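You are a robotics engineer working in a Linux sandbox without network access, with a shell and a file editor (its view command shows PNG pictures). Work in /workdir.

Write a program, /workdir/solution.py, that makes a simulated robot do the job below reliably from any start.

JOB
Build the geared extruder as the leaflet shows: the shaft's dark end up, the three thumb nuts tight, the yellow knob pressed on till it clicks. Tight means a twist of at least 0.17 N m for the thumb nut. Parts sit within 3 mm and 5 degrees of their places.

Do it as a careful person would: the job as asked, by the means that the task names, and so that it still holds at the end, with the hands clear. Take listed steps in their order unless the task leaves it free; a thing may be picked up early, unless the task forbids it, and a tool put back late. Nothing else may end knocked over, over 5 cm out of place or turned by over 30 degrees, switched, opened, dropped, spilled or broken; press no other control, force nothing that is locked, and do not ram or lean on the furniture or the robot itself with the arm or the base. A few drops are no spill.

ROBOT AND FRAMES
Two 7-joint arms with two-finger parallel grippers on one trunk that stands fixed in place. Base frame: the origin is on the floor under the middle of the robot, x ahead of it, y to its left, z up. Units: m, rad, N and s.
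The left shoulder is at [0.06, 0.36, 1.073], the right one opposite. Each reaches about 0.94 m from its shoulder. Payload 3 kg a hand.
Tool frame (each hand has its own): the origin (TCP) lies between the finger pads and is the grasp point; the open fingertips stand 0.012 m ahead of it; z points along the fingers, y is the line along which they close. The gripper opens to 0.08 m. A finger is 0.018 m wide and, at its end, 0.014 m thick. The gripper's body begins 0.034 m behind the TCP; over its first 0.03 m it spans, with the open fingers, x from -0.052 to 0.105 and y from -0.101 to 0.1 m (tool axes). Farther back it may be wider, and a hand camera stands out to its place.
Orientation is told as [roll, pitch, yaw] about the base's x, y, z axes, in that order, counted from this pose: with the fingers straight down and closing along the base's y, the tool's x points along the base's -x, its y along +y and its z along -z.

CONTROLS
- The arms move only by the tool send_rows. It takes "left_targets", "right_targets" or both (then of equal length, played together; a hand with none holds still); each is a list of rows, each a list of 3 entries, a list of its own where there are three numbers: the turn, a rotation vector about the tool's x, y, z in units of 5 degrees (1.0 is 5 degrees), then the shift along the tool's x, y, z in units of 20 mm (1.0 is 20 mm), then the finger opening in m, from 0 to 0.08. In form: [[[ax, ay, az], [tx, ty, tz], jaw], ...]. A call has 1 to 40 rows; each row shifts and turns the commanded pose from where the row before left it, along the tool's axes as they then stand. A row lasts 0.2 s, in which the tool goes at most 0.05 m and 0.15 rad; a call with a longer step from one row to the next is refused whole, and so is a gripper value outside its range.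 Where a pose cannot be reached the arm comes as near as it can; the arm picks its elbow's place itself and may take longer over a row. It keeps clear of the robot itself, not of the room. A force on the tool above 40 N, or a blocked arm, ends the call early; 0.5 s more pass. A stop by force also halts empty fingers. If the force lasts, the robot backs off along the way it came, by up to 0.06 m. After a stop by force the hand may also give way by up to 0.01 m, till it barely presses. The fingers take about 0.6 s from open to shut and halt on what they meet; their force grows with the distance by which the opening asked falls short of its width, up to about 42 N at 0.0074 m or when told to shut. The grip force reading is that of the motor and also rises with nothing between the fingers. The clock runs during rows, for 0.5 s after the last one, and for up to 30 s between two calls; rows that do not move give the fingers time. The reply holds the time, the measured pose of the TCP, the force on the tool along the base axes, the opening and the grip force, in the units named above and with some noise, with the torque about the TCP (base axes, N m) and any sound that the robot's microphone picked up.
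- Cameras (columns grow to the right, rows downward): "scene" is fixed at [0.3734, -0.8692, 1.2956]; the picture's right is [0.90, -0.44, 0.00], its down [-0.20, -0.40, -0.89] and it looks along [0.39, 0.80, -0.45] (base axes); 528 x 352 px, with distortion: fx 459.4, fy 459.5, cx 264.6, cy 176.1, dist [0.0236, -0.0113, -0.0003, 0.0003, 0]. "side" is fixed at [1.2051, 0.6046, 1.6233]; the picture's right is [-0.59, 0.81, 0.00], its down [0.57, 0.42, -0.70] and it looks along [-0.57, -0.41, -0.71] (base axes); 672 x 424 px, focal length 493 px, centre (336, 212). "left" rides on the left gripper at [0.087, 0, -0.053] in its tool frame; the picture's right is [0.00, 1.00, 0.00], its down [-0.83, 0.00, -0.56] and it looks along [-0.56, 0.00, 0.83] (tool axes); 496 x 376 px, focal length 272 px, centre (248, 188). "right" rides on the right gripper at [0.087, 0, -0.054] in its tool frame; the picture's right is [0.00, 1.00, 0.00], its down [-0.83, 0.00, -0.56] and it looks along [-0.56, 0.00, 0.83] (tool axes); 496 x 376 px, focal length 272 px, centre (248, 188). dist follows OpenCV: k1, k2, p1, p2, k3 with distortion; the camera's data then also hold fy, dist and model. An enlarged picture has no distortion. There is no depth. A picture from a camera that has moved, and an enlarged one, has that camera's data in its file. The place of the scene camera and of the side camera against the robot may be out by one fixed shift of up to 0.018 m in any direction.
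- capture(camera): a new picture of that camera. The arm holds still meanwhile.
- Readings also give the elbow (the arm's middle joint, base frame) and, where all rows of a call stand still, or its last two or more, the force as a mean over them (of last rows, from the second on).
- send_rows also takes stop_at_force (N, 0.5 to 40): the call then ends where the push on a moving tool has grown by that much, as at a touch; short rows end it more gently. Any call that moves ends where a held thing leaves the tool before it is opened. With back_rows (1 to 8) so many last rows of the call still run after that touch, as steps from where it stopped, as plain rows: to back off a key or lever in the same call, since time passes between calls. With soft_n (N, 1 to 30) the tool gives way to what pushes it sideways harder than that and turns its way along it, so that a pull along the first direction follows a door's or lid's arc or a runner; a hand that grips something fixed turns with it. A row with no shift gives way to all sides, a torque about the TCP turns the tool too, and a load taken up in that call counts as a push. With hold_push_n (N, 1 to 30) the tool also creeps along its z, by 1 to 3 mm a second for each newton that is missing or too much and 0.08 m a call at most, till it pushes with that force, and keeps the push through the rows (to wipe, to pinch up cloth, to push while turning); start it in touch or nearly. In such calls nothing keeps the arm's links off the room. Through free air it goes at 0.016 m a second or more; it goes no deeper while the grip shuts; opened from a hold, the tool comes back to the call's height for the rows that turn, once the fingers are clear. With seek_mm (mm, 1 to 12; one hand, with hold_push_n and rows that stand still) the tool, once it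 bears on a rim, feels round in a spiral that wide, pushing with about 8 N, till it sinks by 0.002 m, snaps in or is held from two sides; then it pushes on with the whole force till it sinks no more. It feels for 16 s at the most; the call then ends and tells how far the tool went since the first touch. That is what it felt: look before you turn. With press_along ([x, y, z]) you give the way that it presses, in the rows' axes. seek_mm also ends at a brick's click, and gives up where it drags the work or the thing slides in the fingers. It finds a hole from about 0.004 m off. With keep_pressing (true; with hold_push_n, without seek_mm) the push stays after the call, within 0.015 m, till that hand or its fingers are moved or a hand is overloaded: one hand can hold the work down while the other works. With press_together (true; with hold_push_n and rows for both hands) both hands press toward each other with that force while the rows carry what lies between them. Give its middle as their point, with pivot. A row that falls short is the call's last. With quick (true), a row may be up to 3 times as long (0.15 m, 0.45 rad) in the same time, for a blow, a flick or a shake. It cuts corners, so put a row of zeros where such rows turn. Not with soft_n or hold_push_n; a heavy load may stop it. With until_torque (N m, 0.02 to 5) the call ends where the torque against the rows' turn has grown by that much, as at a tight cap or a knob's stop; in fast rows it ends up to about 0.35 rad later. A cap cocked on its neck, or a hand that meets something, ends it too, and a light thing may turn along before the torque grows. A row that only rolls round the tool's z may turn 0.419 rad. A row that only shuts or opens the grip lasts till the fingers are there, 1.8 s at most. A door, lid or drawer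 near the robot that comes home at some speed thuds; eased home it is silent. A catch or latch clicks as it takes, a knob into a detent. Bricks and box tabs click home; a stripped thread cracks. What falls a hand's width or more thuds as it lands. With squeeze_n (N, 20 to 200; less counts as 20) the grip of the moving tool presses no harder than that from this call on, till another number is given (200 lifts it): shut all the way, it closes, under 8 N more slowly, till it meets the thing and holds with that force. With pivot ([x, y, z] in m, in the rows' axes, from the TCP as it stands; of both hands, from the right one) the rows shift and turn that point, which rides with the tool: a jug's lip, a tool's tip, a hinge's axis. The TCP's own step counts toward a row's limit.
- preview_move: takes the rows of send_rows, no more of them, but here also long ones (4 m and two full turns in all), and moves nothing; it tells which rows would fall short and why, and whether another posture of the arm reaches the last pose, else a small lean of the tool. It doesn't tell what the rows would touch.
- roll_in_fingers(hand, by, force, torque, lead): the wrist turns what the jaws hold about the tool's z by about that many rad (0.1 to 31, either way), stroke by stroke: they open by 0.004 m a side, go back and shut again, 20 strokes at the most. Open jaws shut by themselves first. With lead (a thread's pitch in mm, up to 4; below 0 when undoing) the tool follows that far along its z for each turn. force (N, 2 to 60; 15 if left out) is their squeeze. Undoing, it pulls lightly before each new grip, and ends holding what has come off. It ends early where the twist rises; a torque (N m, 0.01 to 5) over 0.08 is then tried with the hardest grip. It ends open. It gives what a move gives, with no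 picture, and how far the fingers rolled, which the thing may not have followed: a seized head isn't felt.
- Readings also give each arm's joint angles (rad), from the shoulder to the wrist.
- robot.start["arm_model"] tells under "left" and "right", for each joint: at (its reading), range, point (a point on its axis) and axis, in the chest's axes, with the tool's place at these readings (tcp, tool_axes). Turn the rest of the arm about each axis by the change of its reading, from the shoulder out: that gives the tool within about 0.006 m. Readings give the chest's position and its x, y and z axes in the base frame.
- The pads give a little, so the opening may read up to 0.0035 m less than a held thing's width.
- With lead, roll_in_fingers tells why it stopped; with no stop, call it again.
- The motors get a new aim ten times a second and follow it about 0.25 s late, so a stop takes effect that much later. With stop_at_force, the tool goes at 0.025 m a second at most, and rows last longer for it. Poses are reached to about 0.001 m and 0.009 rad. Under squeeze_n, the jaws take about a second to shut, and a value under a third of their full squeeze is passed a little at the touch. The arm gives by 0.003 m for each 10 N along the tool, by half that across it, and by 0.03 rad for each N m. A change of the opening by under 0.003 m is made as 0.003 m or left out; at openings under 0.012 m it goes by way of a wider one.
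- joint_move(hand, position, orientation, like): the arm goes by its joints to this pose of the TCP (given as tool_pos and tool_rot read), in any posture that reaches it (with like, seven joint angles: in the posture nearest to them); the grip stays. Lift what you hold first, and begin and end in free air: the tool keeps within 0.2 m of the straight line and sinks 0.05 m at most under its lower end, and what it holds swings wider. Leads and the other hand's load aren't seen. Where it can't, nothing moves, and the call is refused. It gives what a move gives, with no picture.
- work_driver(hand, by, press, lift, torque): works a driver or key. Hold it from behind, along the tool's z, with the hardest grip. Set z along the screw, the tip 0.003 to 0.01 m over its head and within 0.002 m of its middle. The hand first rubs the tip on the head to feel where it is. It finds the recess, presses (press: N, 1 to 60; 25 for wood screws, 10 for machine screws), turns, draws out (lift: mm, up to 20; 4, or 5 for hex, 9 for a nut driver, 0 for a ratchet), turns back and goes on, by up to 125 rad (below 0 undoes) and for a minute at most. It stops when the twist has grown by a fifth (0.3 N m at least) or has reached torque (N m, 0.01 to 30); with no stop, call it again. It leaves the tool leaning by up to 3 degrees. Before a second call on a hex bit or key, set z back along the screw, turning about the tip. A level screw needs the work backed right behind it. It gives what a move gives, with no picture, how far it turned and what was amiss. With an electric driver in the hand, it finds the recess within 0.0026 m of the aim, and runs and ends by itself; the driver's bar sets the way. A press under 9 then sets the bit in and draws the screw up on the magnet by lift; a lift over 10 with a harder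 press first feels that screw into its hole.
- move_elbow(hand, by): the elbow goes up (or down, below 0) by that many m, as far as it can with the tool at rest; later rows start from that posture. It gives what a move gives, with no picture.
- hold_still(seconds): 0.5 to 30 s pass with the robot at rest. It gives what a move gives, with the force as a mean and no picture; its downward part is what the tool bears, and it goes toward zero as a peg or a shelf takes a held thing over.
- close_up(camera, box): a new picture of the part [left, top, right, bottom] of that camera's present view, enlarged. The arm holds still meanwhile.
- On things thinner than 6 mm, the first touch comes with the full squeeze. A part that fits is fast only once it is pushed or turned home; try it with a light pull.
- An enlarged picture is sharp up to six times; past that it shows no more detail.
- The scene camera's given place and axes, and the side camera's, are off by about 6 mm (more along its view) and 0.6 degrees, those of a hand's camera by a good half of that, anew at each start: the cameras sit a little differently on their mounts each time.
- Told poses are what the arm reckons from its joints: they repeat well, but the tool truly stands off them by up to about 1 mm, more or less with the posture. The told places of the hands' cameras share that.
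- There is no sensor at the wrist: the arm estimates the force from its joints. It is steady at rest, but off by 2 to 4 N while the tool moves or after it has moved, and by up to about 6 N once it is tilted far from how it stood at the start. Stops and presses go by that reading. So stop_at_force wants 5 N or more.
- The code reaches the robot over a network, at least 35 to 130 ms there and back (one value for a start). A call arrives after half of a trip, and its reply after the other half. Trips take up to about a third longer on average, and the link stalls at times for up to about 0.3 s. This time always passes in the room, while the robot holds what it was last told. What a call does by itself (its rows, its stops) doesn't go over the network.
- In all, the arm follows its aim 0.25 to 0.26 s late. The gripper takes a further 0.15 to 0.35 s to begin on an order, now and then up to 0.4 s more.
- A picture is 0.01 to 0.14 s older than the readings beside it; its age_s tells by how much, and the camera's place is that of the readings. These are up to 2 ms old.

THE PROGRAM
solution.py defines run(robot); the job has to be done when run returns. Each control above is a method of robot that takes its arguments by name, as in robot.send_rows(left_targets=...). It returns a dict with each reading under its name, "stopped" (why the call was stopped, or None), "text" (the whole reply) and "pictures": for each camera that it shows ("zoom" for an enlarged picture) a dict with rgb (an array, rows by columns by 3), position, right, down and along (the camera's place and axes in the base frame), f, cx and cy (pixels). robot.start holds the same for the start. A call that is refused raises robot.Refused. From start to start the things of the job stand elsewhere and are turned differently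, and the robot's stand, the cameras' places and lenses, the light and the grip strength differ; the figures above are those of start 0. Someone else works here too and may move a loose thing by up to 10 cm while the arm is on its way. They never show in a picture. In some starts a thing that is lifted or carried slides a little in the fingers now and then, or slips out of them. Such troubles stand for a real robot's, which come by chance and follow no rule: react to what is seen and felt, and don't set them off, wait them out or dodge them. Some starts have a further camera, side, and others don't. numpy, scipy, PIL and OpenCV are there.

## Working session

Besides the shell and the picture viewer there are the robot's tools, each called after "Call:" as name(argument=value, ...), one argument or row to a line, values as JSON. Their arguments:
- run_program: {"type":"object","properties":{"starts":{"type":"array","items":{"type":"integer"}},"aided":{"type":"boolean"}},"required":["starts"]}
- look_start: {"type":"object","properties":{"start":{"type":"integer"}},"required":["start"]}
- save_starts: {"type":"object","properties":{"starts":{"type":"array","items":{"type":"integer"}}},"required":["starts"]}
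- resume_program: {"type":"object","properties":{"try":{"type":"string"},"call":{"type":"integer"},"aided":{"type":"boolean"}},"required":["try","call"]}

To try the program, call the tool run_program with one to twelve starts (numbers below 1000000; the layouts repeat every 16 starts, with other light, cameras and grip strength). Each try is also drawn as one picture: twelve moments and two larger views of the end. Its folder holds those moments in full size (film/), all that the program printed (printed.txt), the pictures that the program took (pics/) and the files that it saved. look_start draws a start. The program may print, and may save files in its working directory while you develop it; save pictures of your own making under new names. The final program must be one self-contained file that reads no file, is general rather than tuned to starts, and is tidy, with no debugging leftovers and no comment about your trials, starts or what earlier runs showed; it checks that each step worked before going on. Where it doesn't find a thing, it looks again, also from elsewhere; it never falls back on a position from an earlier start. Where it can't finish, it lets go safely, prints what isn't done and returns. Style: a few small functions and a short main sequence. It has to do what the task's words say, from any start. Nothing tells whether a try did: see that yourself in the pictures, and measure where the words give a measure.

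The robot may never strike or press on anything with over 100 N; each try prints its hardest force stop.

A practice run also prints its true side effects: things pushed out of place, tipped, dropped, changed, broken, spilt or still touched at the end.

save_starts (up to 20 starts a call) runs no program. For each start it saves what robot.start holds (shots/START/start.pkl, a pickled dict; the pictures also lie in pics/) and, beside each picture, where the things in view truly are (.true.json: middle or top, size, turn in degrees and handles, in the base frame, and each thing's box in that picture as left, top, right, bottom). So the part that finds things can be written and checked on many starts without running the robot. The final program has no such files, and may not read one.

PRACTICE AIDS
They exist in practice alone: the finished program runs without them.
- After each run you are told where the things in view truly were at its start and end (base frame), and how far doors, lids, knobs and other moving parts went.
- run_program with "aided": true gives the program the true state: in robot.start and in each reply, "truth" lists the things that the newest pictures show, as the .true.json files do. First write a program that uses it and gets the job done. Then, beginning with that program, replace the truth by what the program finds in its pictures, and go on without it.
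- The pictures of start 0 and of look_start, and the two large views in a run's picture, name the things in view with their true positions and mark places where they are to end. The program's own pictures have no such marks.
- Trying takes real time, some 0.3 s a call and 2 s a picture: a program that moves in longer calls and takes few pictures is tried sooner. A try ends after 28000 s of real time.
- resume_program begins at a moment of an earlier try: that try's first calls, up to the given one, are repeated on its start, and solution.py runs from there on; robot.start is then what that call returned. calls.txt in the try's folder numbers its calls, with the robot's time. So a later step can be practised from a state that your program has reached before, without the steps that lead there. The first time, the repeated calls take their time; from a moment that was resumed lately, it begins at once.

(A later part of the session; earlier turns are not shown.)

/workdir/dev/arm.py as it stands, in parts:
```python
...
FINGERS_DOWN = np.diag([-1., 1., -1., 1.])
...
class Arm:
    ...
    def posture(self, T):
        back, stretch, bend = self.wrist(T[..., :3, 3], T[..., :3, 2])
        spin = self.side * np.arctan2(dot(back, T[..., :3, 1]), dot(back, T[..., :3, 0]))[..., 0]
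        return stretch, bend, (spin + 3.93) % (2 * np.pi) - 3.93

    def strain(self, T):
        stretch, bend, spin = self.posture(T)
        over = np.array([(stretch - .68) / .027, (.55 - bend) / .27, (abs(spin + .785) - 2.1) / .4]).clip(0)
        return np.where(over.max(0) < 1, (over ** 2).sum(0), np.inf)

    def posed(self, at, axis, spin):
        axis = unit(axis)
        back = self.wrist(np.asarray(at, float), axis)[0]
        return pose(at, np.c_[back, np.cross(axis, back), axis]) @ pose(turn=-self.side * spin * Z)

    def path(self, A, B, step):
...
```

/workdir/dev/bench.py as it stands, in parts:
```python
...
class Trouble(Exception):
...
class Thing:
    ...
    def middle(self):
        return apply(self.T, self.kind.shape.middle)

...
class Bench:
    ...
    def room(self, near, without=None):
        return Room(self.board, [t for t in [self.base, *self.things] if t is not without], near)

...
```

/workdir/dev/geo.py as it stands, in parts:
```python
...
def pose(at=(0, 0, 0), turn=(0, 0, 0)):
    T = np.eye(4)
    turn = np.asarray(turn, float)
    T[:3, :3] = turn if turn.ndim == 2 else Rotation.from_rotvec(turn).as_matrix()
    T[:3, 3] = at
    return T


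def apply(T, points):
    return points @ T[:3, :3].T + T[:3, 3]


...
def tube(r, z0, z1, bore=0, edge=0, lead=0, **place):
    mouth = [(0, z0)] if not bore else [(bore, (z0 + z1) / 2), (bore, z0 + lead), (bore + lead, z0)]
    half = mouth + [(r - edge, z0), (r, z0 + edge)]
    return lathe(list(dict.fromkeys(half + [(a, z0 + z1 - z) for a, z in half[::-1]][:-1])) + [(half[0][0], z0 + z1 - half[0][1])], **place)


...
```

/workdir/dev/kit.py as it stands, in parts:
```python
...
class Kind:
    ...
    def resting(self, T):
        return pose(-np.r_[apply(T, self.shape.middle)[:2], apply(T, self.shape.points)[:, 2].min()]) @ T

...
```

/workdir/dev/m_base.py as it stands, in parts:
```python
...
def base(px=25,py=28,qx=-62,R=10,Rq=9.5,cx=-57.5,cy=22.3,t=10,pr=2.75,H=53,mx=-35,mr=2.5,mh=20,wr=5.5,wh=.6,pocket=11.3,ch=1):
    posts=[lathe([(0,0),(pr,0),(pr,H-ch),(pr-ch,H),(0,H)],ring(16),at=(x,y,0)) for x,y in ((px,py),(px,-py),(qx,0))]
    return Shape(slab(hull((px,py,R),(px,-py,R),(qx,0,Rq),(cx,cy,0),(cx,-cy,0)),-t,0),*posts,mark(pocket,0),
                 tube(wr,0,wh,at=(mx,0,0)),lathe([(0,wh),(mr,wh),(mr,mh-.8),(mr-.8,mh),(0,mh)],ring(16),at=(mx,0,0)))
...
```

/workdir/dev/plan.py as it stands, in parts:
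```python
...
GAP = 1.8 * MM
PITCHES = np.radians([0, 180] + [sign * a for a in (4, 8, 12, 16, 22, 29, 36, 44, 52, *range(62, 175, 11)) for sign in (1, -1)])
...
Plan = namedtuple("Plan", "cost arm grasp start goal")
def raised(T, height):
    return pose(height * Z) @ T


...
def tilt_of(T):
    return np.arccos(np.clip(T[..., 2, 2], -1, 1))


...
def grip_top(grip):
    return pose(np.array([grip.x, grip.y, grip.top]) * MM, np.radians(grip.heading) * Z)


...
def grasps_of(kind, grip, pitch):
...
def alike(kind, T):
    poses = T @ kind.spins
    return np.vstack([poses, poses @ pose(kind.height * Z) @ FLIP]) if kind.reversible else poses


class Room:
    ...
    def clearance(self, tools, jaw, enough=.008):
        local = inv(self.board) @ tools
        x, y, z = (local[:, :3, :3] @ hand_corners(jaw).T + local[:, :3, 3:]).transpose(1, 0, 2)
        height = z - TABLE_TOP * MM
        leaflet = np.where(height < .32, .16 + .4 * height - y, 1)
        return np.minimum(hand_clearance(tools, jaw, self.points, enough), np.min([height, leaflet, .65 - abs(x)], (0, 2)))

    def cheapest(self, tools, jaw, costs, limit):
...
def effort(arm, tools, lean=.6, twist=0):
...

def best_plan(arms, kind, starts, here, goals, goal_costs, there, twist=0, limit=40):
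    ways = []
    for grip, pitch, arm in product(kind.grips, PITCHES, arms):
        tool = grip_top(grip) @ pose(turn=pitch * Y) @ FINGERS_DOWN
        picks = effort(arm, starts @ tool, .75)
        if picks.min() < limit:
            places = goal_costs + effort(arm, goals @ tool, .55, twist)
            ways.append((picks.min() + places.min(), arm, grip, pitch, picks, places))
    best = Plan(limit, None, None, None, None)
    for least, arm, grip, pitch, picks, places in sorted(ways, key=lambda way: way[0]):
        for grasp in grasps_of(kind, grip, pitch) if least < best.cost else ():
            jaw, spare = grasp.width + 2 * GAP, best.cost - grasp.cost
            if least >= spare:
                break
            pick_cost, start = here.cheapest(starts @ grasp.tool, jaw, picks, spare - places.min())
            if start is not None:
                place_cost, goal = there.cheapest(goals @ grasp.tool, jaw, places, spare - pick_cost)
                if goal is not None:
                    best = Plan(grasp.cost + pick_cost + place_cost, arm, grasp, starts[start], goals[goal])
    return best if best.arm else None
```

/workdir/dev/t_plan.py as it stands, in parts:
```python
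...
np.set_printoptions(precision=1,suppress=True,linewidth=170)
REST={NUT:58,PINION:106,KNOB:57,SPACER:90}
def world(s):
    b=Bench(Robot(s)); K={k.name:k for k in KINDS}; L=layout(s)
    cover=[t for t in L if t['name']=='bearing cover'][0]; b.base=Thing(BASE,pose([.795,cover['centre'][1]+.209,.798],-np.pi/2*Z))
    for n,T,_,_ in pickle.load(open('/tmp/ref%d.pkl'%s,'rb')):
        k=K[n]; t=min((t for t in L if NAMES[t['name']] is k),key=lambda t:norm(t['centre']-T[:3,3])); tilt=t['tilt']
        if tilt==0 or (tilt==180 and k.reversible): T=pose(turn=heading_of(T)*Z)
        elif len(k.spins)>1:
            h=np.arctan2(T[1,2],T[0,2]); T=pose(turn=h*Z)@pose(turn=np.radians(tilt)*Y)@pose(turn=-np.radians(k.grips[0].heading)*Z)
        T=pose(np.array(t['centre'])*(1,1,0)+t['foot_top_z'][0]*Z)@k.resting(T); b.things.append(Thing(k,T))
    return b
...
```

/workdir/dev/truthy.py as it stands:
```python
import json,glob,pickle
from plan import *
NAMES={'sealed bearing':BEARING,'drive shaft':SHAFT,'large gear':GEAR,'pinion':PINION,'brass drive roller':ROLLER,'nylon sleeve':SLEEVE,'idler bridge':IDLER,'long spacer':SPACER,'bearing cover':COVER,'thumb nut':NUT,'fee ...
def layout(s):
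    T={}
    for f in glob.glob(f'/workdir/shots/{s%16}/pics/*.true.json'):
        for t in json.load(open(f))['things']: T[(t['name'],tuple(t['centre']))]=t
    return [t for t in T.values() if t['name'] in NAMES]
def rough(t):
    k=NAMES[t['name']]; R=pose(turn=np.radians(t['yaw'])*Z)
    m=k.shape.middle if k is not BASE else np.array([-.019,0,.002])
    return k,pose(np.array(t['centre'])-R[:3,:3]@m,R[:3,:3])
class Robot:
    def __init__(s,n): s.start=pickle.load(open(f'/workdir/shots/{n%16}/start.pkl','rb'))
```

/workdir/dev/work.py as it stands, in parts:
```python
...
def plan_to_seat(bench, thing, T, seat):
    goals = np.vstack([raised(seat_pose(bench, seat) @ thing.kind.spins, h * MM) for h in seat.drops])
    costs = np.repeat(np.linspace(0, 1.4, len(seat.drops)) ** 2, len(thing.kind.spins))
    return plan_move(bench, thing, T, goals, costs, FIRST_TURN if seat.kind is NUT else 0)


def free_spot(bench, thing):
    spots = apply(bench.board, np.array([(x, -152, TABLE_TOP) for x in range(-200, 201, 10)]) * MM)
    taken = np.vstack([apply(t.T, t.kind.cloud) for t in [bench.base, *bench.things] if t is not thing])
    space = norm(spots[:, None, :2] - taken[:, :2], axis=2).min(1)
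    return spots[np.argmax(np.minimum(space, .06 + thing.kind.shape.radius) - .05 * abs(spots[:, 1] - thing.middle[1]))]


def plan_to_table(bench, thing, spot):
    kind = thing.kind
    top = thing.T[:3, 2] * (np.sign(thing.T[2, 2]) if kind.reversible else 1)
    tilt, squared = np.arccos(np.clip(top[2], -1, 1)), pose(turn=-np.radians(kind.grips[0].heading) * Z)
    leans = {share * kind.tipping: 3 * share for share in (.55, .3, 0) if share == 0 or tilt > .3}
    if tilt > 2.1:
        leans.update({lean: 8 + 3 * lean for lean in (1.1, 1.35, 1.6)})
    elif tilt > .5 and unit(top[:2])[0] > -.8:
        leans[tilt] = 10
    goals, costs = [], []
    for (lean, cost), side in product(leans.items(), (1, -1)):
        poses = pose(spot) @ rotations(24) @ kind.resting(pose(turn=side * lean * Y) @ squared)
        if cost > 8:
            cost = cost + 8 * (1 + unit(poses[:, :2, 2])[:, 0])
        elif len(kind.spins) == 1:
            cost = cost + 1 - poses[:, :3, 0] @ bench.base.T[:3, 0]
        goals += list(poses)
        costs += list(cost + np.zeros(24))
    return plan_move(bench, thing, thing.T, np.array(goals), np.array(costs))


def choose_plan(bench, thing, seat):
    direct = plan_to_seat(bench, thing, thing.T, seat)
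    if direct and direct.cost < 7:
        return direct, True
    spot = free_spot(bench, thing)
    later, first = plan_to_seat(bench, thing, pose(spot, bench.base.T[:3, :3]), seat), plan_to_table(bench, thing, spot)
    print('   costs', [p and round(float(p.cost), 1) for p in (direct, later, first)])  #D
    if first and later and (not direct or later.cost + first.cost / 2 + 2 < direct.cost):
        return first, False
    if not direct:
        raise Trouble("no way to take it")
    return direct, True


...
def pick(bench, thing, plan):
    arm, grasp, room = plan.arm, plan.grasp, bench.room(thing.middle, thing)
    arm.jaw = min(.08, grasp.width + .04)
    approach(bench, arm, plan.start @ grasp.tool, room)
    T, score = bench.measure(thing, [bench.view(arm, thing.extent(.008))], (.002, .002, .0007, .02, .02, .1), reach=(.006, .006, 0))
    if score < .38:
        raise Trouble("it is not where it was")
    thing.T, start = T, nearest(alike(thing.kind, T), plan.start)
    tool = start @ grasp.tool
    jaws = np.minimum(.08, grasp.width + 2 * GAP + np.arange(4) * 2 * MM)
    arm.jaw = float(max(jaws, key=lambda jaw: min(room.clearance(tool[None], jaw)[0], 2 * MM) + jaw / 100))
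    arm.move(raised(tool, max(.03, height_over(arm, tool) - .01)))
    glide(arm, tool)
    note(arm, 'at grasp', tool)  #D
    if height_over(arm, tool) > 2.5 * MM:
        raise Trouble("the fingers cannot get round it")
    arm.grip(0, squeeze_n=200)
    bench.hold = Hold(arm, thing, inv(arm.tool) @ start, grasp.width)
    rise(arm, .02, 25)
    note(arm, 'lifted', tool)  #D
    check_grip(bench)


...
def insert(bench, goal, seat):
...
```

```bash
cd /workdir/dev; cat > t_why.py <<'E'
from t_plan import *
s=int(sys.argv[1]); name=sys.argv[2]
b=world(s)
for thing in [t for t in b.things if t.kind.name.endswith(name) and tilt_of(t.T)>.05]:
    k=thing.kind; print(k.name,'at',apply(inv(b.board),thing.middle)/MM,'axis',thing.T[:3,2],'tilt',np.degrees(tilt_of(thing.T)),'low',(apply(thing.T,k.shape.points)[:,2].min()-.74)/MM)
    here=b.room(thing.middle,thing); starts=alike(k,thing.T)
    for grip,pitch in product(k.grips[:1],sorted(PITCHES)):
        gs=grasps_of(k,grip,pitch)
        out=[]
        for arm in b.arms:
            tool=grip_top(grip)@pose(turn=pitch*Y)@FINGERS_DOWN; picks=effort(arm,starts@tool,.75)
            if picks.min()<40:
                cl=[ (here.clearance((starts@g.tool)[picks<40],g.width+2*GAP).max()/MM) for g in gs]
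                out.append('%s eff %.1f n %d clear %s'%(arm.name,picks.min(),(picks<40).sum(),'%.1f'%max(cl) if cl else None))
        if out: print(' pitch %.0f grasps %d'%(np.degrees(pitch),len(gs)),'best %.1f'%gs[0].cost if gs else '',out)
E
python t_why.py 5 pinion; python t_why.py 5 nut; python t_why.py 13 nut; python t_why.py 3 nut
```

```text
pinion at [  66.  -134.   -52.9] axis [-1.   0.2 -0.2] tilt 104.0 low -4.0000000000000036
 pitch -139 grasps 49 best 3.8 ['right eff 0.8 n 1 clear -10.5']
 pitch -128 grasps 52 best 3.3 ['right eff 0.3 n 1 clear 1.4']
 pitch -117 grasps 44 best 3.0 ['left eff 0.7 n 1 clear 1.7', 'right eff 0.1 n 1 clear 1.7']
 pitch -106 grasps 41 best 2.5 ['left eff 0.0 n 1 clear 2.9', 'right eff 0.0 n 1 clear 2.9']
 pitch -95 grasps 32 best 2.2 ['left eff 0.0 n 1 clear 1.4', 'right eff 0.4 n 1 clear 1.4']
 pitch -84 grasps 26 best 2.1 ['left eff 0.8 n 1 clear -0.3']
 pitch -62 grasps 27 best 2.3 ['right eff 1.3 n 1 clear -0.6']
 pitch -52 grasps 31 best 2.0 ['left eff 1.8 n 1 clear 1.0', 'right eff 1.5 n 1 clear 1.0']
 pitch -44 grasps 33 best 2.0 ['left eff 2.0 n 1 clear -8.3', 'right eff 1.9 n 1 clear -8.3']
 pitch 44 grasps 33 best 2.1 ['left eff 6.0 n 1 clear -62.2', 'right eff 5.8 n 1 clear -62.2']
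 pitch 52 grasps 31 best 2.2 ['right eff 5.6 n 1 clear -47.1']
 pitch 73 grasps 26 best 2.3 ['left eff 4.0 n 1 clear -6.0', 'right eff 4.9 n 1 clear -6.0']
 pitch 84 grasps 26 best 2.1 ['left eff 3.7 n 1 clear -6.4', 'right eff 3.7 n 1 clear -6.4']
 pitch 95 grasps 32 best 2.1 ['left eff 3.5 n 2 clear -4.8', 'right eff 3.5 n 1 clear -4.8']
 pitch 106 grasps 41 best 2.4 ['left eff 3.5 n 2 clear -3.3', 'right eff 3.5 n 2 clear -3.3']
 pitch 117 grasps 44 best 2.7 ['left eff 3.6 n 1 clear -4.4', 'right eff 3.5 n 2 clear -4.4']
 pitch 128 grasps 52 best 3.7 ['right eff 3.7 n 2 clear -3.8']
 pitch 139 grasps 49 best inf ['right eff 4.1 n 1 clear -5.0']
thumb nut at [350.  100.  -54.2] axis [-0.5 -0.5  0.8] tilt 41.0 low -6.000000000000005
 pitch -22 grasps 51 best 0.9 ['right eff 2.5 n 3 clear -4.6']
 pitch -16 grasps 53 best 0.8 ['right eff 2.1 n 4 clear -5.1']
 pitch -12 grasps 60 best 0.8 ['right eff 1.9 n 4 clear -4.8']
 pitch -8 grasps 64 best 0.9 ['right eff 1.6 n 4 clear -4.8']
 pitch -4 grasps 67 best 0.9 ['right eff 1.5 n 5 clear -1.8']
 pitch 0 grasps 77 best 0.8 ['right eff 1.3 n 5 clear -1.9']
 pitch 4 grasps 67 best 0.9 ['right eff 1.2 n 5 clear -2.1']
 pitch 8 grasps 64 best 0.9 ['right eff 1.1 n 5 clear -1.8']
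 pitch 12 grasps 60 best 0.8 ['right eff 1.2 n 5 clear -2.3']
 pitch 16 grasps 53 best 0.8 ['right eff 2.1 n 4 clear -2.3']
 pitch 22 grasps 51 best 0.9 ['right eff 2.5 n 3 clear -4.6']
 pitch 29 grasps 44 best 0.9 ['right eff 5.3 n 1 clear -4.2']
 pitch 36 grasps 40 best 0.9 ['right eff 5.6 n 1 clear -2.9']
thumb nut at [353.  128.  -51.2] axis [ 0.2 -0.7  0.7] tilt 47.0 low -3.0000000000000027
thumb nut at [290.  134.  -52.3] axis [ 0.3 -0.   1. ] tilt 16.99999999999999 low -3.0000000000000027
thumb nut at [377.  -52.  -51.1] axis [ 0.  0. -1.] tilt 180.0 low 0.0
 pitch -172 grasps 42 best 0.9 ['right eff 0.0 n 10 clear 5.8']
 pitch -161 grasps 45 best 0.9 ['right eff 0.2 n 9 clear 5.1']
 pitch -150 grasps 50 best 0.9 ['right eff 0.5 n 8 clear 4.0']
 pitch -139 grasps 48 best 0.9 ['right eff 0.9 n 6 clear 3.2']
 pitch -128 grasps 51 best 0.9 ['right eff 1.5 n 8 clear 3.8']
 pitch -117 grasps 44 best 0.9 ['right eff 2.1 n 7 clear -10.5']
 pitch 117 grasps 44 best 0.9 ['right eff 2.1 n 3 clear -61.5']
 pitch 128 grasps 51 best 0.9 ['right eff 1.5 n 4 clear -38.9']
 pitch 139 grasps 48 best 0.9 ['right eff 0.9 n 3 clear -17.3']
 pitch 150 grasps 50 best 0.9 ['right eff 0.5 n 4 clear 4.0']
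 pitch 161 grasps 45 best 0.9 ['right eff 0.2 n 6 clear 5.1']
 pitch 172 grasps 42 best 0.9 ['right eff 0.0 n 9 clear 5.8']
 pitch 180 grasps 35 best 1.0 ['right eff 0.0 n 9 clear 5.3']
```

```bash
cd /workdir/dev; python - <<'E'
s=open('t_plan.py').read()
s=s.replace("T=pose(np.array(t['centre'])*(1,1,0)+t['foot_top_z'][0]*Z)@k.resting(T); b.things.append(Thing(k,T))",
"T=k.resting(T); T=pose(np.array(t['centre'])*(1,1,0)+max(.74,t['centre'][2]-apply(T,k.shape.middle)[2])*Z)@T; b.things.append(Thing(k,T))")
s=s.replace("REST={NUT:58,","REST={NUT:90,")
open('t_plan.py','w').write(s)
s=open('work.py').read()
s=s.replace("""    leans = {share * kind.tipping: 3 * share for share in (.55, .3, 0) if share == 0 or tilt > .3}
    if tilt > 2.1:
        leans.update({lean: 8 + 3 * lean for lean in (1.1, 1.35, 1.6)})""","""    leans = {share * kind.tipping: 9 * share ** 2 for share in (.8, .55, .3, 0) if share == 0 or tilt > .3}
    if tilt > 2.1:
        leans.update({lean: 8 + 3 * lean for lean in (1.35, 1.6, 1.72, 1.84)})""")
s=s.replace("""def choose_plan(bench, thing, seat):
    direct = plan_to_seat(bench, thing, thing.T, seat)
    if direct and direct.cost < 7:
        return direct, True
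    spot = free_spot(bench, thing)
    later, first = plan_to_seat(bench, thing, pose(spot, bench.base.T[:3, :3]), seat), plan_to_table(bench, thing, spot)
    print('   costs', [p and round(float(p.cost), 1) for p in (direct, later, first)])  #D
    if first and later and (not direct or later.cost + first.cost / 2 + 2 < direct.cost):
        return first, False
    if not direct:
        raise Trouble("no way to take it")
    return direct, True
""","""def plan_to_fetch(bench, thing, spot):
    points = apply(thing.T, thing.kind.shape.points)
    foot = pose(np.r_[thing.middle[:2], points[:, 2].min()])
    points = apply(inv(foot), points) / MM
    radius, height = norm(points[:, :2], axis=1).max(), points[:, 2].max()
    lump = Kind("lump", (0, 0, 0), tube(radius, 0, height), grips=[(0, 0, 0, .7 * height, 2 * radius, 0)])
    plan = best_plan(bench.arms, lump, foot @ lump.spins, bench.room(thing.middle, thing), pose(spot) @ lump.spins, 0, bench.room(spot, thing))
    if plan:
        inside = inv(plan.start) @ thing.T
        return plan._replace(grasp=plan.grasp._replace(tool=inv(inside) @ plan.grasp.tool), start=thing.T, goal=plan.goal @ inside)


def choose_plan(bench, thing, seat):
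    direct = plan_to_seat(bench, thing, thing.T, seat)
    if direct and direct.cost < 7:
        return direct, True
    spot = free_spot(bench, thing)
    later, first = plan_to_seat(bench, thing, pose(spot, bench.base.T[:3, :3]), seat), plan_to_table(bench, thing, spot)
    print('   costs', [p and round(float(p.cost), 1) for p in (direct, later, first)])  #D
    if direct and not (first and later and later.cost + first.cost / 2 + 2 < direct.cost):
        return direct, True
    first = first or plan_to_fetch(bench, thing, spot)
    if not first:
        raise Trouble("no way to take it")
    return first, False
""")
s=s.replace("""    bench.hold = Hold(arm, thing, inv(arm.tool) @ start, grasp.width)
""","""    bench.hold = Hold(arm, thing, inv(arm.tool) @ start, np.clip(arm.width + .0035, .0075, grasp.width))
""")
open('work.py','w').write(s)
E
(python t_plan.py odd 1 3 5 > /tmp/o1.txt 2>&1 &  python t_plan.py odd 6 11 12 13 15 > /tmp/o2.txt 2>&1; wait); cat /tmp/o1.txt /tmp/o2.txt | cut -c1-150
```

```text
layout 1 [ 795. -115.  798.]
   costs [7.1, 2.3, 3.8]
large gear staging left cost 3.8 g 2.7 tilt 7>0 lean 16>22 w20 tcp [ 2.1  0.  23.9] z -58.0 closing 105 call 0 cpu 2
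large gear direct right cost 2.3 g 1.5 tilt 0>0 lean 0>0 w20 tcp [ 0.   0.  23.1] z 4.0 closing 172 call 0 cpu 3
idler bridge direct right cost 3.1 g 1.1 tilt 50>0 lean 54>4 w70 tcp [-0.9  0.  31.6] z 0.0 closing -90 call 0 cpu 3
layout 3 [795.  85. 798.]
idler bridge direct right cost 5.4 g 2.4 tilt 48>0 lean 27>22 w14 tcp [  2.1 -28.   38.5] z 0.0 closing -90 call 0 cpu 4
   costs [None, 1.1, 19.1]
thumb nut staging right cost 19.1 g 3.2 tilt 180>105 lean 52>23 w23 tcp [-4.6 -1.2 -4.6] z -43.2 closing -0 call 0 cpu 4
thumb nut direct left cost 6.9 g 1.1 tilt 90>0 lean 28>62 w23 tcp [-8.2 -2.2 14.7] z 50.6 closing 135 call 0 cpu 4
layout 5 [795. -15. 798.]
   costs [11.4, 2.4, 9.1]
pinion staging right cost 9.1 g 3.7 tilt 104>23 lean 52>29 w14 tcp [-12.3   0.   17.7] z -54.2 closing -90 call 0 cpu 5
pinion direct left cost 2.4 g 1.4 tilt 0>0 lean 8>8 w14 tcp [-1.7  0.  24.5] z 1.0 closing 123 call 0 cpu 5
idler bridge direct right cost 3.3 g 0.9 tilt 48>0 lean 27>22 w70 tcp [ 2.1 -0.  36.5] z 0.0 closing -90 call 0 cpu 5
thumb nut direct right cost 6.5 g 4.2 tilt 41>0 lean 29>12 w23 tcp [ 9.7  2.6 20.9] z 50.6 closing 15 call 0 cpu 6
layout 6 [795. -15. 798.]
long spacer direct left cost 5.7 g 2.0 tilt 90>0 lean 46>44 w14 tcp [-11.1   0.   26.8] z 0.0 closing 105 call 0 cpu 1
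idler bridge direct right cost 3.9 g 0.9 tilt 74>0 lean 58>16 w70 tcp [ 0.9 -0.  36. ] z 0.0 closing -90 call 0 cpu 1
thumb nut direct right cost 3.3 g 1.3 tilt 58>0 lean 54>4 w23 tcp [-3.3 -0.9 18.6] z 50.6 closing -135 call 0 cpu 1
thumb nut direct right cost 2.9 g 1.0 tilt 62>0 lean 33>29 w23 tcp [-5.8 -1.6 16.1] z 50.6 closing -135 call 0 cpu 1
layout 11 [795. -65. 798.]
   costs [11.7, 2.6, 9.2]
pinion staging right cost 9.2 g 3.7 tilt 105>23 lean 53>29 w14 tcp [-12.3   0.   17.7] z -54.2 closing -90 call 0 cpu 2
pinion direct right cost 2.6 g 1.4 tilt 0>0 lean 8>8 w14 tcp [-1.6 -0.6 24.5] z 1.0 closing -117 call 0 cpu 3
idler bridge direct right cost 3.8 g 1.1 tilt 47>0 lean 39>8 w70 tcp [ 1.7 -0.  35.1] z 0.0 closing -90 call 0 cpu 3
layout 12 [795. -15. 798.]
   costs [11.0, 2.4, 9.1]
pinion staging left cost 9.1 g 3.7 tilt 103>23 lean 51>29 w14 tcp [-12.3   0.   17.7] z -54.2 closing 90 call 0 cpu 4
pinion direct left cost 2.4 g 1.4 tilt 0>0 lean 8>8 w14 tcp [-1.7  0.  24.5] z 1.0 closing 123 call 0 cpu 4
layout 13 [795.  35. 798.]
   costs [11.8, 1.8, 9.5]
pinion staging right cost 9.5 g 3.7 tilt 106>23 lean 54>29 w14 tcp [-12.3   0.   17.7] z -54.2 closing -90 call 0 cpu 5
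pinion direct left cost 1.8 g 1.4 tilt 0>0 lean 8>8 w14 tcp [-1.7  0.  24.5] z 1.0 closing 123 call 0 cpu 5
   costs [None, 1.3, None]
thumb nut NO PLAN 16.99999999999999
   costs [None, 1.2, None]
thumb nut staging right cost 5.5 g 1.6 tilt 47>47 lean 36>36 w27 tcp [-8.7 -4.4 14.4] z -52.9 closing 105 call 0 cpu 5
thumb nut direct left cost 3.4 g 1.0 tilt 47>0 lean 18>29 w23 tcp [-5.8 -1.6 16.1] z 50.6 closing 135 call 0 cpu 5
layout 15 [ 795. -115.  798.]
long spacer direct left cost 5.9 g 2.0 tilt 90>0 lean 46>44 w14 tcp [-11.1   0.   26.8] z 0.0 closing 112 call 0 cpu 5
thumb nut direct right cost 1.7 g 1.1 tilt 16>0 lean 8>8 w23 tcp [ 0.7  0.2 17.9] z 50.6 closing -135 call 0 cpu 5
knob direct right cost 2.7 g 2.2 tilt 7>0 lean 1>8 w25 tcp [ 5.3  2.2 19.5] z 48.5 closing 158 call 0 cpu 6
```

```bash
cd /workdir/dev; cat > /tmp/t.py <<'E'
import sys; sys.path.insert(0,'/workdir/dev')
from t_plan import *
b=world(13); arm=b.arms[1]
for t in b.things:
    if t.kind is NUT:
        print(t.middle*1e3)
        for lean in (30,40,45,50,55,60):
            for spin in (-2.4,-2.8,-3.14):
                T=arm.posed(t.middle+.005*Z,np.array([np.sin(np.radians(lean)),0.1,-np.cos(np.radians(lean))]),spin)
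                print(lean,spin,np.round(np.array(arm.posture(T))*1e3),arm.strain(T),arm.strain(raised(T,.06)),end=' | ')
            print()
print(b.arms[1].robot.start['arm_model']['right'])
E
python /tmp/t.py; grep -rn "fall short\|short" ../runs/0*/printed.txt ../runs/0*/log.txt | cut -c1-260 | head -20
```

```text
[ 923. -318.  750.]
30 -2.4 [  709.   420. -2400.] inf 0.5395901383494377 | 30 -2.8 [  709.   420. -2800.] inf 0.5395901383494377 | 30 -3.14 [  709.   420. -3140.] inf 0.9384124678311303 | 
40 -2.4 [  702.   153. -2400.] inf inf | 40 -2.8 [  702.   153. -2800.] inf inf | 40 -3.14 [  702.   153. -3140.] inf inf | 
45 -2.4 [  736.   -31. -2400.] inf inf | 45 -2.8 [  736.   -31. -2800.] inf inf | 45 -3.14 [  736.   -31. -3140.] inf inf | 
50 -2.4 [  763.  -268. -2400.] inf inf | 50 -2.8 [  763.  -268. -2800.] inf inf | 50 -3.14 [  763.  -268. -3140.] inf inf | 
55 -2.4 [  754.  -208. -2400.] inf inf | 55 -2.8 [  754.  -208. -2800.] inf inf | 55 -3.14 [  754.  -208. -3140.] inf inf | 
60 -2.4 [  741.  -116. -2400.] inf inf | 60 -2.8 [  741.  -116. -2800.] inf inf | 60 -3.14 [  741.  -116. -3140.] inf inf | 
[ 763. -258.  756.]
30 -2.4 [  684.  -395. -2400.] inf inf | 30 -2.8 [  684.  -395. -2800.] inf inf | 30 -3.14 [  684.  -395. -3140.] inf inf | 
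40 -2.4 [  651.  -106. -2400.] inf inf | 40 -2.8 [  651.  -106. -2800.] inf inf | 40 -3.14 [  651.  -106. -3140.] inf inf | 
45 -2.4 [  634.    41. -2400.] inf inf | 45 -2.8 [  634.    41. -2800.] inf inf | 45 -3.14 [  634.    41. -3140.] inf inf | 
50 -2.4 [  618.   186. -2400.] inf inf | 50 -2.8 [  618.   186. -2800.] inf inf | 50 -3.14 [  618.   186. -3140.] inf inf | 
55 -2.4 [  603.   327. -2400.] 0.6795925081730787 inf | 55 -2.8 [  603.   327. -2800.] 0.6795925081730787 inf | 55 -3.14 [  603.   327. -3140.] 1.0859987581730783 inf | 
60 -2.4 [  590.   467. -2400.] 0.0947915540026059 0.3609658289155144 | 60 -2.8 [  590.   467. -2800.] 0.0947915540026059 0.3609658289155144 | 60 -3.14 [  590.   467. -3140.] 0.5011978040026055 0.7950738680291976 | 
[ 929. -255.  749.]
30 -2.4 [  719.   539. -2400.] inf 0.9997058642887956 | 30 -2.8 [  719.   539. -2800.] inf 0.9997058642887956 | 30 -3.14 [  719.   539. -3140.] inf 1.435422122050104 | 
40 -2.4 [  709.   188. -2400.] inf inf | 40 -2.8 [  709.   188. -2800.] inf inf | 40 -3.14 [  709.   188. -3140.] inf inf | 
45 -2.4 [  710.    77. -2400.] inf inf | 45 -2.8 [  710.    77. -2800.] inf inf | 45 -3.14 [  710.    77. -3140.] inf inf | 
50 -2.4 [  781.  -324. -2400.] inf inf | 50 -2.8 [  781.  -324. -2800.] inf inf | 50 -3.14 [  781.  -324. -3140.] inf inf | 
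55 -2.4 [  766.  -227. -2400.] inf inf | 55 -2.8 [  766.  -227. -2800.] inf inf | 55 -3.14 [  766.  -227. -3140.] inf inf | 
60 -2.4 [  753.  -122. -2400.] inf inf | 60 -2.8 [  753.  -122. -2800.] inf inf | 60 -3.14 [  753.  -122. -3140.] inf inf | 
{'at': [0.33423, 0.14626, 0.07453, 2.01324, -0.01274, 0.98035, 0.41696], 'range': [[-2.86234, 2.86234], [-1.72788, 1.72788], [-2.86234, 2.86234], [0.10472, 3.03687], [-2.86234, 2.86234], [-0.57596, 3.12414], [-3.64774, 2.07694]], 'point': [[0.06, -0.36, 0.0], [0.06, -0.36, 0.0], [0.1035, -0.3449, 0.3126], [0.1784, -0.3124, 0.3006], [0.513, -0.166, 0.1562], [0.513, -0.166, 0.1562], [0.5937, -0.1304, 0.0494]], 'axis': [[0.0, 0.0, 1.0], [-0.328, 0.9447, 0.0], [0.1377, 0.0478, 0.9893], [-0.3967, 0.9179, 0.0109], [0.7612, 0.3356, -0.5549], [-0.4032, 0.9151, 0.0003], [0.0019, 0.0012, -1.0]], 'slides': [False, False, False, False, False, False, False], 'tcp': [0.5939, -0.1303, -0.0506], 'tool_axes': [[-1.0, 0.0019, -0.0019], [0.0019, 1.0, 0.0012], [0.0019, 0.0012, -1.0]]}
../runs/004_start0/printed.txt:5:[0.795, 0, 0.86] 0 right hand would fall short: row 1 (row 1: the arm is stretched; short by 0.012 m and 0.017 rad; no clear posture reaches the last pose from here; it does with the tool turned by [0.471, -0.244, 0.0] rad abou
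../runs/004_start0/printed.txt:9:[0.826, -0.035, 0.86] 0 right hand would fall short: row 1 (row 1: the arm is stretched; short by 0.029 m and 0.052 rad; no clear posture reaches the last pose from here; it does with the tool turned by [0.157, -0.506, 0.0] rad
../runs/004_start0/printed.txt:10:[0.826, -0.035, 0.86] -0.1 right hand would fall short: row 1 (row 1: the arm is stretched; short by 0.006 m and 0.017 rad; no clear posture reaches the last pose from here; it does with the tool turned by [0.454, -0.244, 0.03
../runs/004_start0/printed.txt:13:[0.934, -0.41, 0.75] 0 right hand would fall short: row 1 (row 1: the arm is stretched; short by 0.128 m and 0.087 rad; no clear posture reaches the last pose from here)
../runs/004_start0/printed.txt:14:[0.934, -0.41, 0.75] -0.1 right hand would fall short: row 1 (row 1: the arm is stretched; short by 0.102 m and 0.07 rad; no clear posture reaches the last pose from here)
../runs/004_start0/printed.txt:15:[0.934, -0.41, 0.75] -0.2 right hand would fall short: row 1 (row 1: the arm is stretched; short by 0.074 m and 0.052 rad; no clear posture reaches the last pose from here)
../runs/004_start0/printed.txt:16:[0.934, -0.41, 0.75] -0.3 right hand would fall short: row 1 (row 1: the arm is stretched; short by 0.05 m and 0.052 rad; no clear posture reaches the last pose from here)
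../runs/030_start32/log.txt:17:    [call 65 says: left hand out of reach, approached as far as the arm can: row 4 (row 4: the arm is stretched; short by 0.008 m and 0.0 rad)]
../runs/030_start38/log.txt:42:    [call 229 says: left hand out of reach, approached as far as the arm can: row 4 (row 4: the arm is stretched; short by 0.025 m and 0.0 rad)]
../runs/030_start45/log.txt:41:    [call 215 says: left hand out of reach, approached as far as the arm can: row 4 (row 4: the arm is stretched; short by 0.026 m and 0.0 rad)]
```

```bash
cd /workdir/dev; python - <<'E'
s=open('plan.py').read()
i=s.index("def best_plan")
s=s[:i]+'''def best_plan(arms, kind, starts, here, goals, goal_costs, there, twist=0, limit=40):
    def efforts(arm, tool):
        return effort(arm, starts @ tool, .75), goal_costs + effort(arm, goals @ tool, .55, twist)

    ways = []
    for grip, pitch, arm in product(kind.grips, PITCHES, arms):
        picks, places = efforts(arm, grip_top(grip) @ pose(turn=pitch * Y) @ FINGERS_DOWN @ pose(-.01 * Z))
        ways.append((picks.min() + places.min(), arm, grip, pitch))
    best = Plan(limit, None, None, None, None)
    for least, arm, grip, pitch in sorted(ways, key=lambda way: way[0]):
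        for grasp in grasps_of(kind, grip, pitch) if least < best.cost else ():
            jaw, spare = grasp.width + 2 * GAP, best.cost - grasp.cost
            if least >= spare:
                break
            picks, places = efforts(arm, grasp.tool)
            pick_cost, start = here.cheapest(starts @ grasp.tool, jaw, picks, spare - places.min())
            if start is not None:
                place_cost, goal = there.cheapest(goals @ grasp.tool, jaw, places, spare - pick_cost)
                if goal is not None:
                    best = Plan(grasp.cost + pick_cost + place_cost, arm, grasp, starts[start], goals[goal])
    return best if best.arm else None
'''
open('plan.py','w').write(s)
E
(python t_plan.py all 13 3 > /tmp/o1.txt 2>&1 &  python t_plan.py all 5 1 > /tmp/o2.txt 2>&1; wait); cat /tmp/o1.txt /tmp/o2.txt | cut -c1-150
```

```text
layout 13 [795.  35. 798.]
   costs [7.0, 7.2, 2.6]
bearing direct left cost 7.0 g 4.9 tilt 0>0 lean 16>16 w22 tcp [ 4.1  0.  18. ] z -2.0 closing -158 call 0 cpu 12
   push left cost 0.3 pitch 0 tcp [  0.  -42.   13.4]
shaft direct left cost 1.1 g 0.8 tilt 0>0 lean 8>8 w8 tcp [ 1.7  0.  50.5] z -6.0 closing -8 call 0 cpu 13
large gear direct left cost 2.9 g 2.2 tilt 0>0 lean 8>8 w20 tcp [-1.7  0.  24.2] z 1.0 closing 172 call 0 cpu 14
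   costs [11.9, 1.8, 9.5]
pinion staging right cost 9.5 g 3.7 tilt 106>23 lean 54>29 w14 tcp [-12.3   0.   17.7] z -54.2 closing -90 call 0 cpu 15
pinion direct left cost 1.8 g 1.4 tilt 0>0 lean 8>8 w14 tcp [-1.7  0.  24.5] z 1.0 closing 123 call 0 cpu 15
brass roller direct left cost 2.0 g 1.4 tilt 0>0 lean 8>8 w14 tcp [-1.7  0.  17.5] z 17.0 closing 172 call 0 cpu 16
nylon sleeve direct left cost 2.7 g 1.2 tilt 0>0 lean 12>12 w14 tcp [-2.6  0.  13.7] z 31.0 closing 180 call 0 cpu 17
long spacer direct left cost 1.4 g 0.8 tilt 0>0 lean 16>16 w14 tcp [-0.9  0.  26. ] z 0.0 closing 105 call 0 cpu 18
idler bridge direct right cost 2.8 g 2.4 tilt 0>0 lean 12>12 w14 tcp [  2.2 -29.3  41.1] z 0.0 closing -120 call 0 cpu 19
bearing direct left cost 5.5 g 3.1 tilt 0>0 lean 8>8 w22 tcp [ 3.3  0.  16.3] z 25.9 closing 135 call 0 cpu 22
   push left cost 0.5 pitch 0 tcp [ -1.3 -36.4  40.3]
   push left cost 1.6 pitch 0 tcp [-14.1  -9.1  37.8]
cover direct right cost 5.1 g 4.1 tilt 0>0 lean 8>8 w18 tcp [ 19.7 -22.9  17.2] z 36.6 closing -139 call 0 cpu 22
bearing direct left cost 6.2 g 3.6 tilt 0>0 lean 4>4 w22 tcp [ 1.6  0.  16.6] z 43.6 closing 158 call 0 cpu 26
   push left cost 3.1 pitch 0 tcp [ -9.1 -33.8  59. ]
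thumb nut direct right cost 3.0 g 1.2 tilt 0>0 lean 22>22 w23 tcp [-4.5 -1.2 19.3] z 50.6 closing -135 call 0 cpu 26
   strokes left span 80 pitch 22 [-2.1 -0.6 17.8] g 1.0
   costs [None, 1.3, None]
thumb nut staging right cost 7.1 g 2.0 tilt 17>17 lean 36>36 w27 tcp [-7.5 -2.5 16.5] z -56.0 closing 105 call 0 cpu 27
thumb nut direct left cost 1.3 g 0.9 tilt 0>0 lean 8>8 w23 tcp [-1.7 -0.4 17.9] z 50.6 closing -165 call 0 cpu 27
   strokes left span 230 pitch 0 [ 0.   0.  15.3] g 0.8
   costs [None, 1.2, None]
thumb nut staging right cost 5.0 g 1.3 tilt 47>47 lean 36>36 w27 tcp [-7.9 -4.  13.2] z -52.9 closing 105 call 0 cpu 27
thumb nut direct left cost 2.6 g 1.0 tilt 47>0 lean 25>22 w23 tcp [-4.5 -1.2 17.8] z 50.6 closing 135 call 0 cpu 28
   strokes left span 230 pitch 0 [ 0.   0.  15.3] g 0.8
knob direct right cost 3.0 g 1.7 tilt 0>0 lean 22>22 w25 tcp [-4.3 -1.8 23.6] z 48.5 closing -158 call 0 cpu 28
   push left cost 0.1 pitch 0 tcp [-21.  -36.4  77.9]
layout 3 [795.  85. 798.]
bearing direct left cost 4.8 g 2.6 tilt 0>0 lean 0>0 w22 tcp [ 0.  0. 16.] z -2.0 closing 90 call 0 cpu 33
   push left cost 0.3 pitch 0 tcp [  0.  -42.   13.4]
shaft direct left cost 0.9 g 0.7 tilt 0>0 lean 4>4 w8 tcp [-0.9  0.  50. ] z -6.0 closing 172 call 0 cpu 33
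large gear direct left cost 2.6 g 1.7 tilt 0>0 lean 4>4 w20 tcp [-0.9  0.  23.7] z 4.0 closing 172 call 0 cpu 34
pinion direct left cost 1.6 g 1.2 tilt 0>0 lean 4>4 w14 tcp [-0.9  0.  24. ] z 1.0 closing 90 call 0 cpu 34
brass roller direct left cost 1.9 g 1.2 tilt 0>0 lean 4>4 w14 tcp [ 0.9  0.  17. ] z 17.0 closing -8 call 0 cpu 35
nylon sleeve direct left cost 2.6 g 1.1 tilt 0>0 lean 8>8 w14 tcp [-1.7  0.  13.2] z 31.0 closing 180 call 0 cpu 37
long spacer direct left cost 0.9 g 0.7 tilt 0>0 lean 0>0 w14 tcp [ 0.  0. 31.] z 0.0 closing 105 call 0 cpu 37
idler bridge direct right cost 5.3 g 2.4 tilt 48>0 lean 27>22 w14 tcp [  4.6 -28.   36.5] z 0.0 closing -90 call 0 cpu 37
bearing direct left cost 4.6 g 2.9 tilt 0>0 lean 4>4 w22 tcp [ 4.1  0.  15.8] z 25.9 closing 135 call 0 cpu 42
   push left cost 0.4 pitch 0 tcp [ -1.3 -36.4  40.3]
   push left cost 1.0 pitch 0 tcp [-14.1  -9.1  37.8]
cover direct right cost 5.7 g 4.4 tilt 0>0 lean 16>16 w18 tcp [ 19.1 -22.3  18.1] z 36.6 closing -139 call 0 cpu 42
bearing direct left cost 4.8 g 2.6 tilt 0>0 lean 0>0 w22 tcp [ 0.  0. 16.] z 43.6 closing 90 call 0 cpu 46
   push left cost 3.1 pitch 0 tcp [-33.8  -9.1  59. ]
thumb nut direct right cost 4.7 g 1.5 tilt 0>0 lean 36>36 w23 tcp [-4.6 -1.2 19.7] z 50.6 closing -135 call 0 cpu 46
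   strokes left span 110 pitch 16 [-3.3 -0.9 17.3] g 0.9
   costs [None, 1.1, 19.1]
thumb nut staging right cost 19.1 g 3.2 tilt 180>105 lean 52>23 w23 tcp [-4.6 -1.2 -4.6] z -43.2 closing -0 call 0 cpu 47
thumb nut direct left cost 6.8 g 1.1 tilt 90>0 lean 28>62 w23 tcp [-8.2 -2.2 14.7] z 50.6 closing 135 call 0 cpu 48
   strokes left span 230 pitch 0 [ 0.   0.  15.3] g 0.8
   costs [None, 1.1, 1.2]
thumb nut staging right cost 1.2 g 0.9 tilt 0>0 lean 0>0 w23 tcp [ 0.  0. 18.] z -58.0 closing 180 call 0 cpu 48
thumb nut direct left cost 1.1 g 0.9 tilt 0>0 lean 0>0 w23 tcp [ 0.  0. 18.] z 50.6 closing 105 call 0 cpu 48
   strokes left span 230 pitch 0 [ 0.   0.  15.3] g 0.8
knob direct left cost 2.8 g 1.9 tilt 0>0 lean 16>16 w25 tcp [-3.2 -1.3 24.4] z 48.5 closing -158 call 0 cpu 49
   push left cost 0.1 pitch 0 tcp [ 21.  -36.4  77.9]
layout 5 [795. -15. 798.]
   costs [8.1, 7.2, 2.6]
bearing direct left cost 8.1 g 5.1 tilt 0>0 lean 29>29 w22 tcp [ 1.5  0.  18.8] z -2.0 closing 112 call 0 cpu 12
   push right cost 0.4 pitch 0 tcp [ -0.  -42.   13.4]
shaft direct left cost 1.5 g 0.9 tilt 0>0 lean 16>16 w8 tcp [-3.4  0.  51.4] z -6.0 closing 142 call 0 cpu 12
large gear direct left cost 3.8 g 2.4 tilt 0>0 lean 12>12 w20 tcp [-0.1  0.  24.7] z 1.0 closing -177 call 0 cpu 13
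   costs [11.3, 2.3, 9.1]
pinion staging right cost 9.1 g 3.7 tilt 104>23 lean 52>29 w14 tcp [-12.3   0.   17.7] z -54.2 closing -90 call 0 cpu 14
pinion direct left cost 2.3 g 1.4 tilt 0>0 lean 8>8 w14 tcp [-1.7  0.  24.5] z 1.0 closing 123 call 0 cpu 15
brass roller direct left cost 2.7 g 1.5 tilt 0>0 lean 12>12 w14 tcp [ 2.6  0.  18. ] z 17.0 closing -8 call 0 cpu 16
nylon sleeve direct left cost 3.0 g 1.2 tilt 0>0 lean 16>16 w14 tcp [-3.4  0.  12.9] z 31.0 closing 135 call 0 cpu 17
long spacer direct right cost 1.9 g 0.9 tilt 0>0 lean 22>22 w14 tcp [-2.1  0.  33.5] z 0.0 closing -135 call 0 cpu 17
idler bridge direct right cost 3.3 g 0.9 tilt 48>0 lean 27>22 w70 tcp [ 2.1 -0.  36.5] z 0.0 closing -90 call 0 cpu 17
   costs [None, 7.5, 2.7]
bearing staging left cost 2.7 g 2.0 tilt 0>0 lean 0>0 w22 tcp [ 0.   0.  15.2] z -58.0 closing 30 call 0 cpu 26
   costs [7.5, 7.5, 3.1]
bearing direct right cost 7.5 g 3.6 tilt 0>0 lean 8>8 w22 tcp [ 5.8  0.  16.3] z 25.9 closing 142 call 0 cpu 37
   push right cost 0.4 pitch 0 tcp [ 19.7 -42.   40.3]
   push right cost 2.6 pitch 5 tcp [ 51.1 -16.6  38.4]
cover direct right cost 4.0 g 1.5 tilt 0>0 lean 22>22 w18 tcp [-26.4  -0.   10.9] z 36.6 closing -90 call 0 cpu 37
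   costs [7.4, 7.0, 2.7]
bearing direct left cost 7.4 g 5.0 tilt 0>0 lean 22>22 w22 tcp [-2.9  0.  18.5] z 43.6 closing -0 call 0 cpu 46
   push right cost 3.3 pitch 0 tcp [  9.1 -33.8  59. ]
thumb nut direct right cost 2.1 g 1.1 tilt 0>0 lean 16>16 w23 tcp [-3.3 -0.9 18.8] z 50.6 closing -135 call 0 cpu 46
   strokes right span 90 pitch 16 [-3.3 -0.9 17.3] g 0.9
thumb nut direct right cost 6.5 g 4.2 tilt 41>0 lean 29>12 w23 tcp [ 9.7  2.6 20.9] z 50.6 closing 15 call 0 cpu 47
   strokes right span 230 pitch 0 [ 0.   0.  15.3] g 0.8
thumb nut direct right cost 2.5 g 1.2 tilt 0>0 lean 22>22 w23 tcp [-4.5 -1.2 19.3] z 50.6 closing -135 call 0 cpu 47
   strokes left span 140 pitch 8 [-1.7 -0.4 16.4] g 0.9
knob direct right cost 2.8 g 1.9 tilt 0>0 lean 16>16 w25 tcp [-3.2 -1.3 24.4] z 48.5 closing -158 call 0 cpu 48
   push right cost 0.1 pitch 0 tcp [ 16.1 -38.8  77.9]
layout 1 [ 795. -115.  798.]
bearing direct right cost 5.2 g 2.6 tilt 0>0 lean 0>0 w22 tcp [ 0.  0. 16.] z -2.0 closing -90 call 0 cpu 52
   push right cost 0.3 pitch 0 tcp [ -0.  -42.   13.4]
shaft direct left cost 3.2 g 1.1 tilt 0>0 lean 29>29 w8 tcp [-3.5  0.  52.2] z -6.0 closing 142 call 0 cpu 52
large gear direct left cost 6.6 g 3.5 tilt 7>0 lean 29>36 w20 tcp [-2.3  0.  26. ] z 1.0 closing 121 call 0 cpu 53
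pinion direct right cost 1.9 g 1.2 tilt 0>0 lean 4>4 w14 tcp [-0.8 -0.2 24. ] z 1.0 closing -128 call 0 cpu 53
brass roller direct right cost 2.3 g 1.5 tilt 0>0 lean 12>12 w14 tcp [-2.6  0.  18. ] z 17.0 closing -150 call 0 cpu 54
nylon sleeve direct left cost 4.8 g 1.6 tilt 0>0 lean 29>29 w14 tcp [-6.   0.  13.7] z 31.0 closing 142 call 0 cpu 54
long spacer direct right cost 1.1 g 0.7 tilt 0>0 lean 8>8 w14 tcp [-1.7  0.  32.1] z 0.0 closing -128 call 0 cpu 54
idler bridge direct right cost 3.1 g 1.1 tilt 50>0 lean 54>4 w70 tcp [-0.9  0.  31.6] z 0.0 closing -90 call 0 cpu 55
   costs [None, 4.7, 2.6]
bearing staging left cost 2.6 g 2.0 tilt 0>0 lean 0>0 w22 tcp [ 0.   0.  15.2] z -58.0 closing 30 call 0 cpu 63
bearing direct right cost 4.7 g 2.9 tilt 0>0 lean 4>4 w22 tcp [-4.1  0.  15.8] z 25.9 closing -45 call 0 cpu 67
   push right cost 0.4 pitch 0 tcp [ -1.3 -36.4  40.3]
   push right cost 1.0 pitch 0 tcp [-14.1  -9.1  37.8]
cover direct right cost 2.1 g 1.5 tilt 0>0 lean 8>8 w18 tcp [-29.3  -0.   11.5] z 36.6 closing -90 call 0 cpu 67
   costs [9.1, 4.6, 2.6]
bearing staging left cost 2.6 g 2.0 tilt 0>0 lean 0>0 w22 tcp [ 0.   0.  15.2] z -58.0 closing 30 call 0 cpu 75
bearing direct right cost 4.6 g 2.6 tilt 0>0 lean 0>0 w22 tcp [ 0.  0. 16.] z 43.6 closing 135 call 0 cpu 78
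   push right cost 2.7 pitch 0 tcp [33.8  9.1 59. ]
thumb nut direct right cost 4.1 g 1.3 tilt 0>0 lean 29>29 w23 tcp [-3.4 -0.9 19.6] z 50.6 closing -135 call 0 cpu 78
   strokes right span 150 pitch 4 [-0.8 -0.2 15.9] g 0.9
thumb nut direct right cost 1.2 g 0.9 tilt 0>0 lean 4>4 w23 tcp [ 0.8  0.2 17.4] z 50.6 closing -165 call 0 cpu 79
   strokes right span 230 pitch 0 [ 0.   0.  15.3] g 0.8
thumb nut direct right cost 1.3 g 0.9 tilt 0>0 lean 8>8 w23 tcp [-1.7 -0.4 17.9] z 50.6 closing -135 call 0 cpu 79
   strokes right span 150 pitch 12 [-2.5 -0.7 16.9] g 0.9
knob direct right cost 2.8 g 2.4 tilt 0>0 lean 4>4 w25 tcp [-6.1 -2.5 20.5] z 48.5 closing -22 call 0 cpu 80
   push right cost 0.1 pitch 0 tcp [ 29.7 -29.7  77.9]
```

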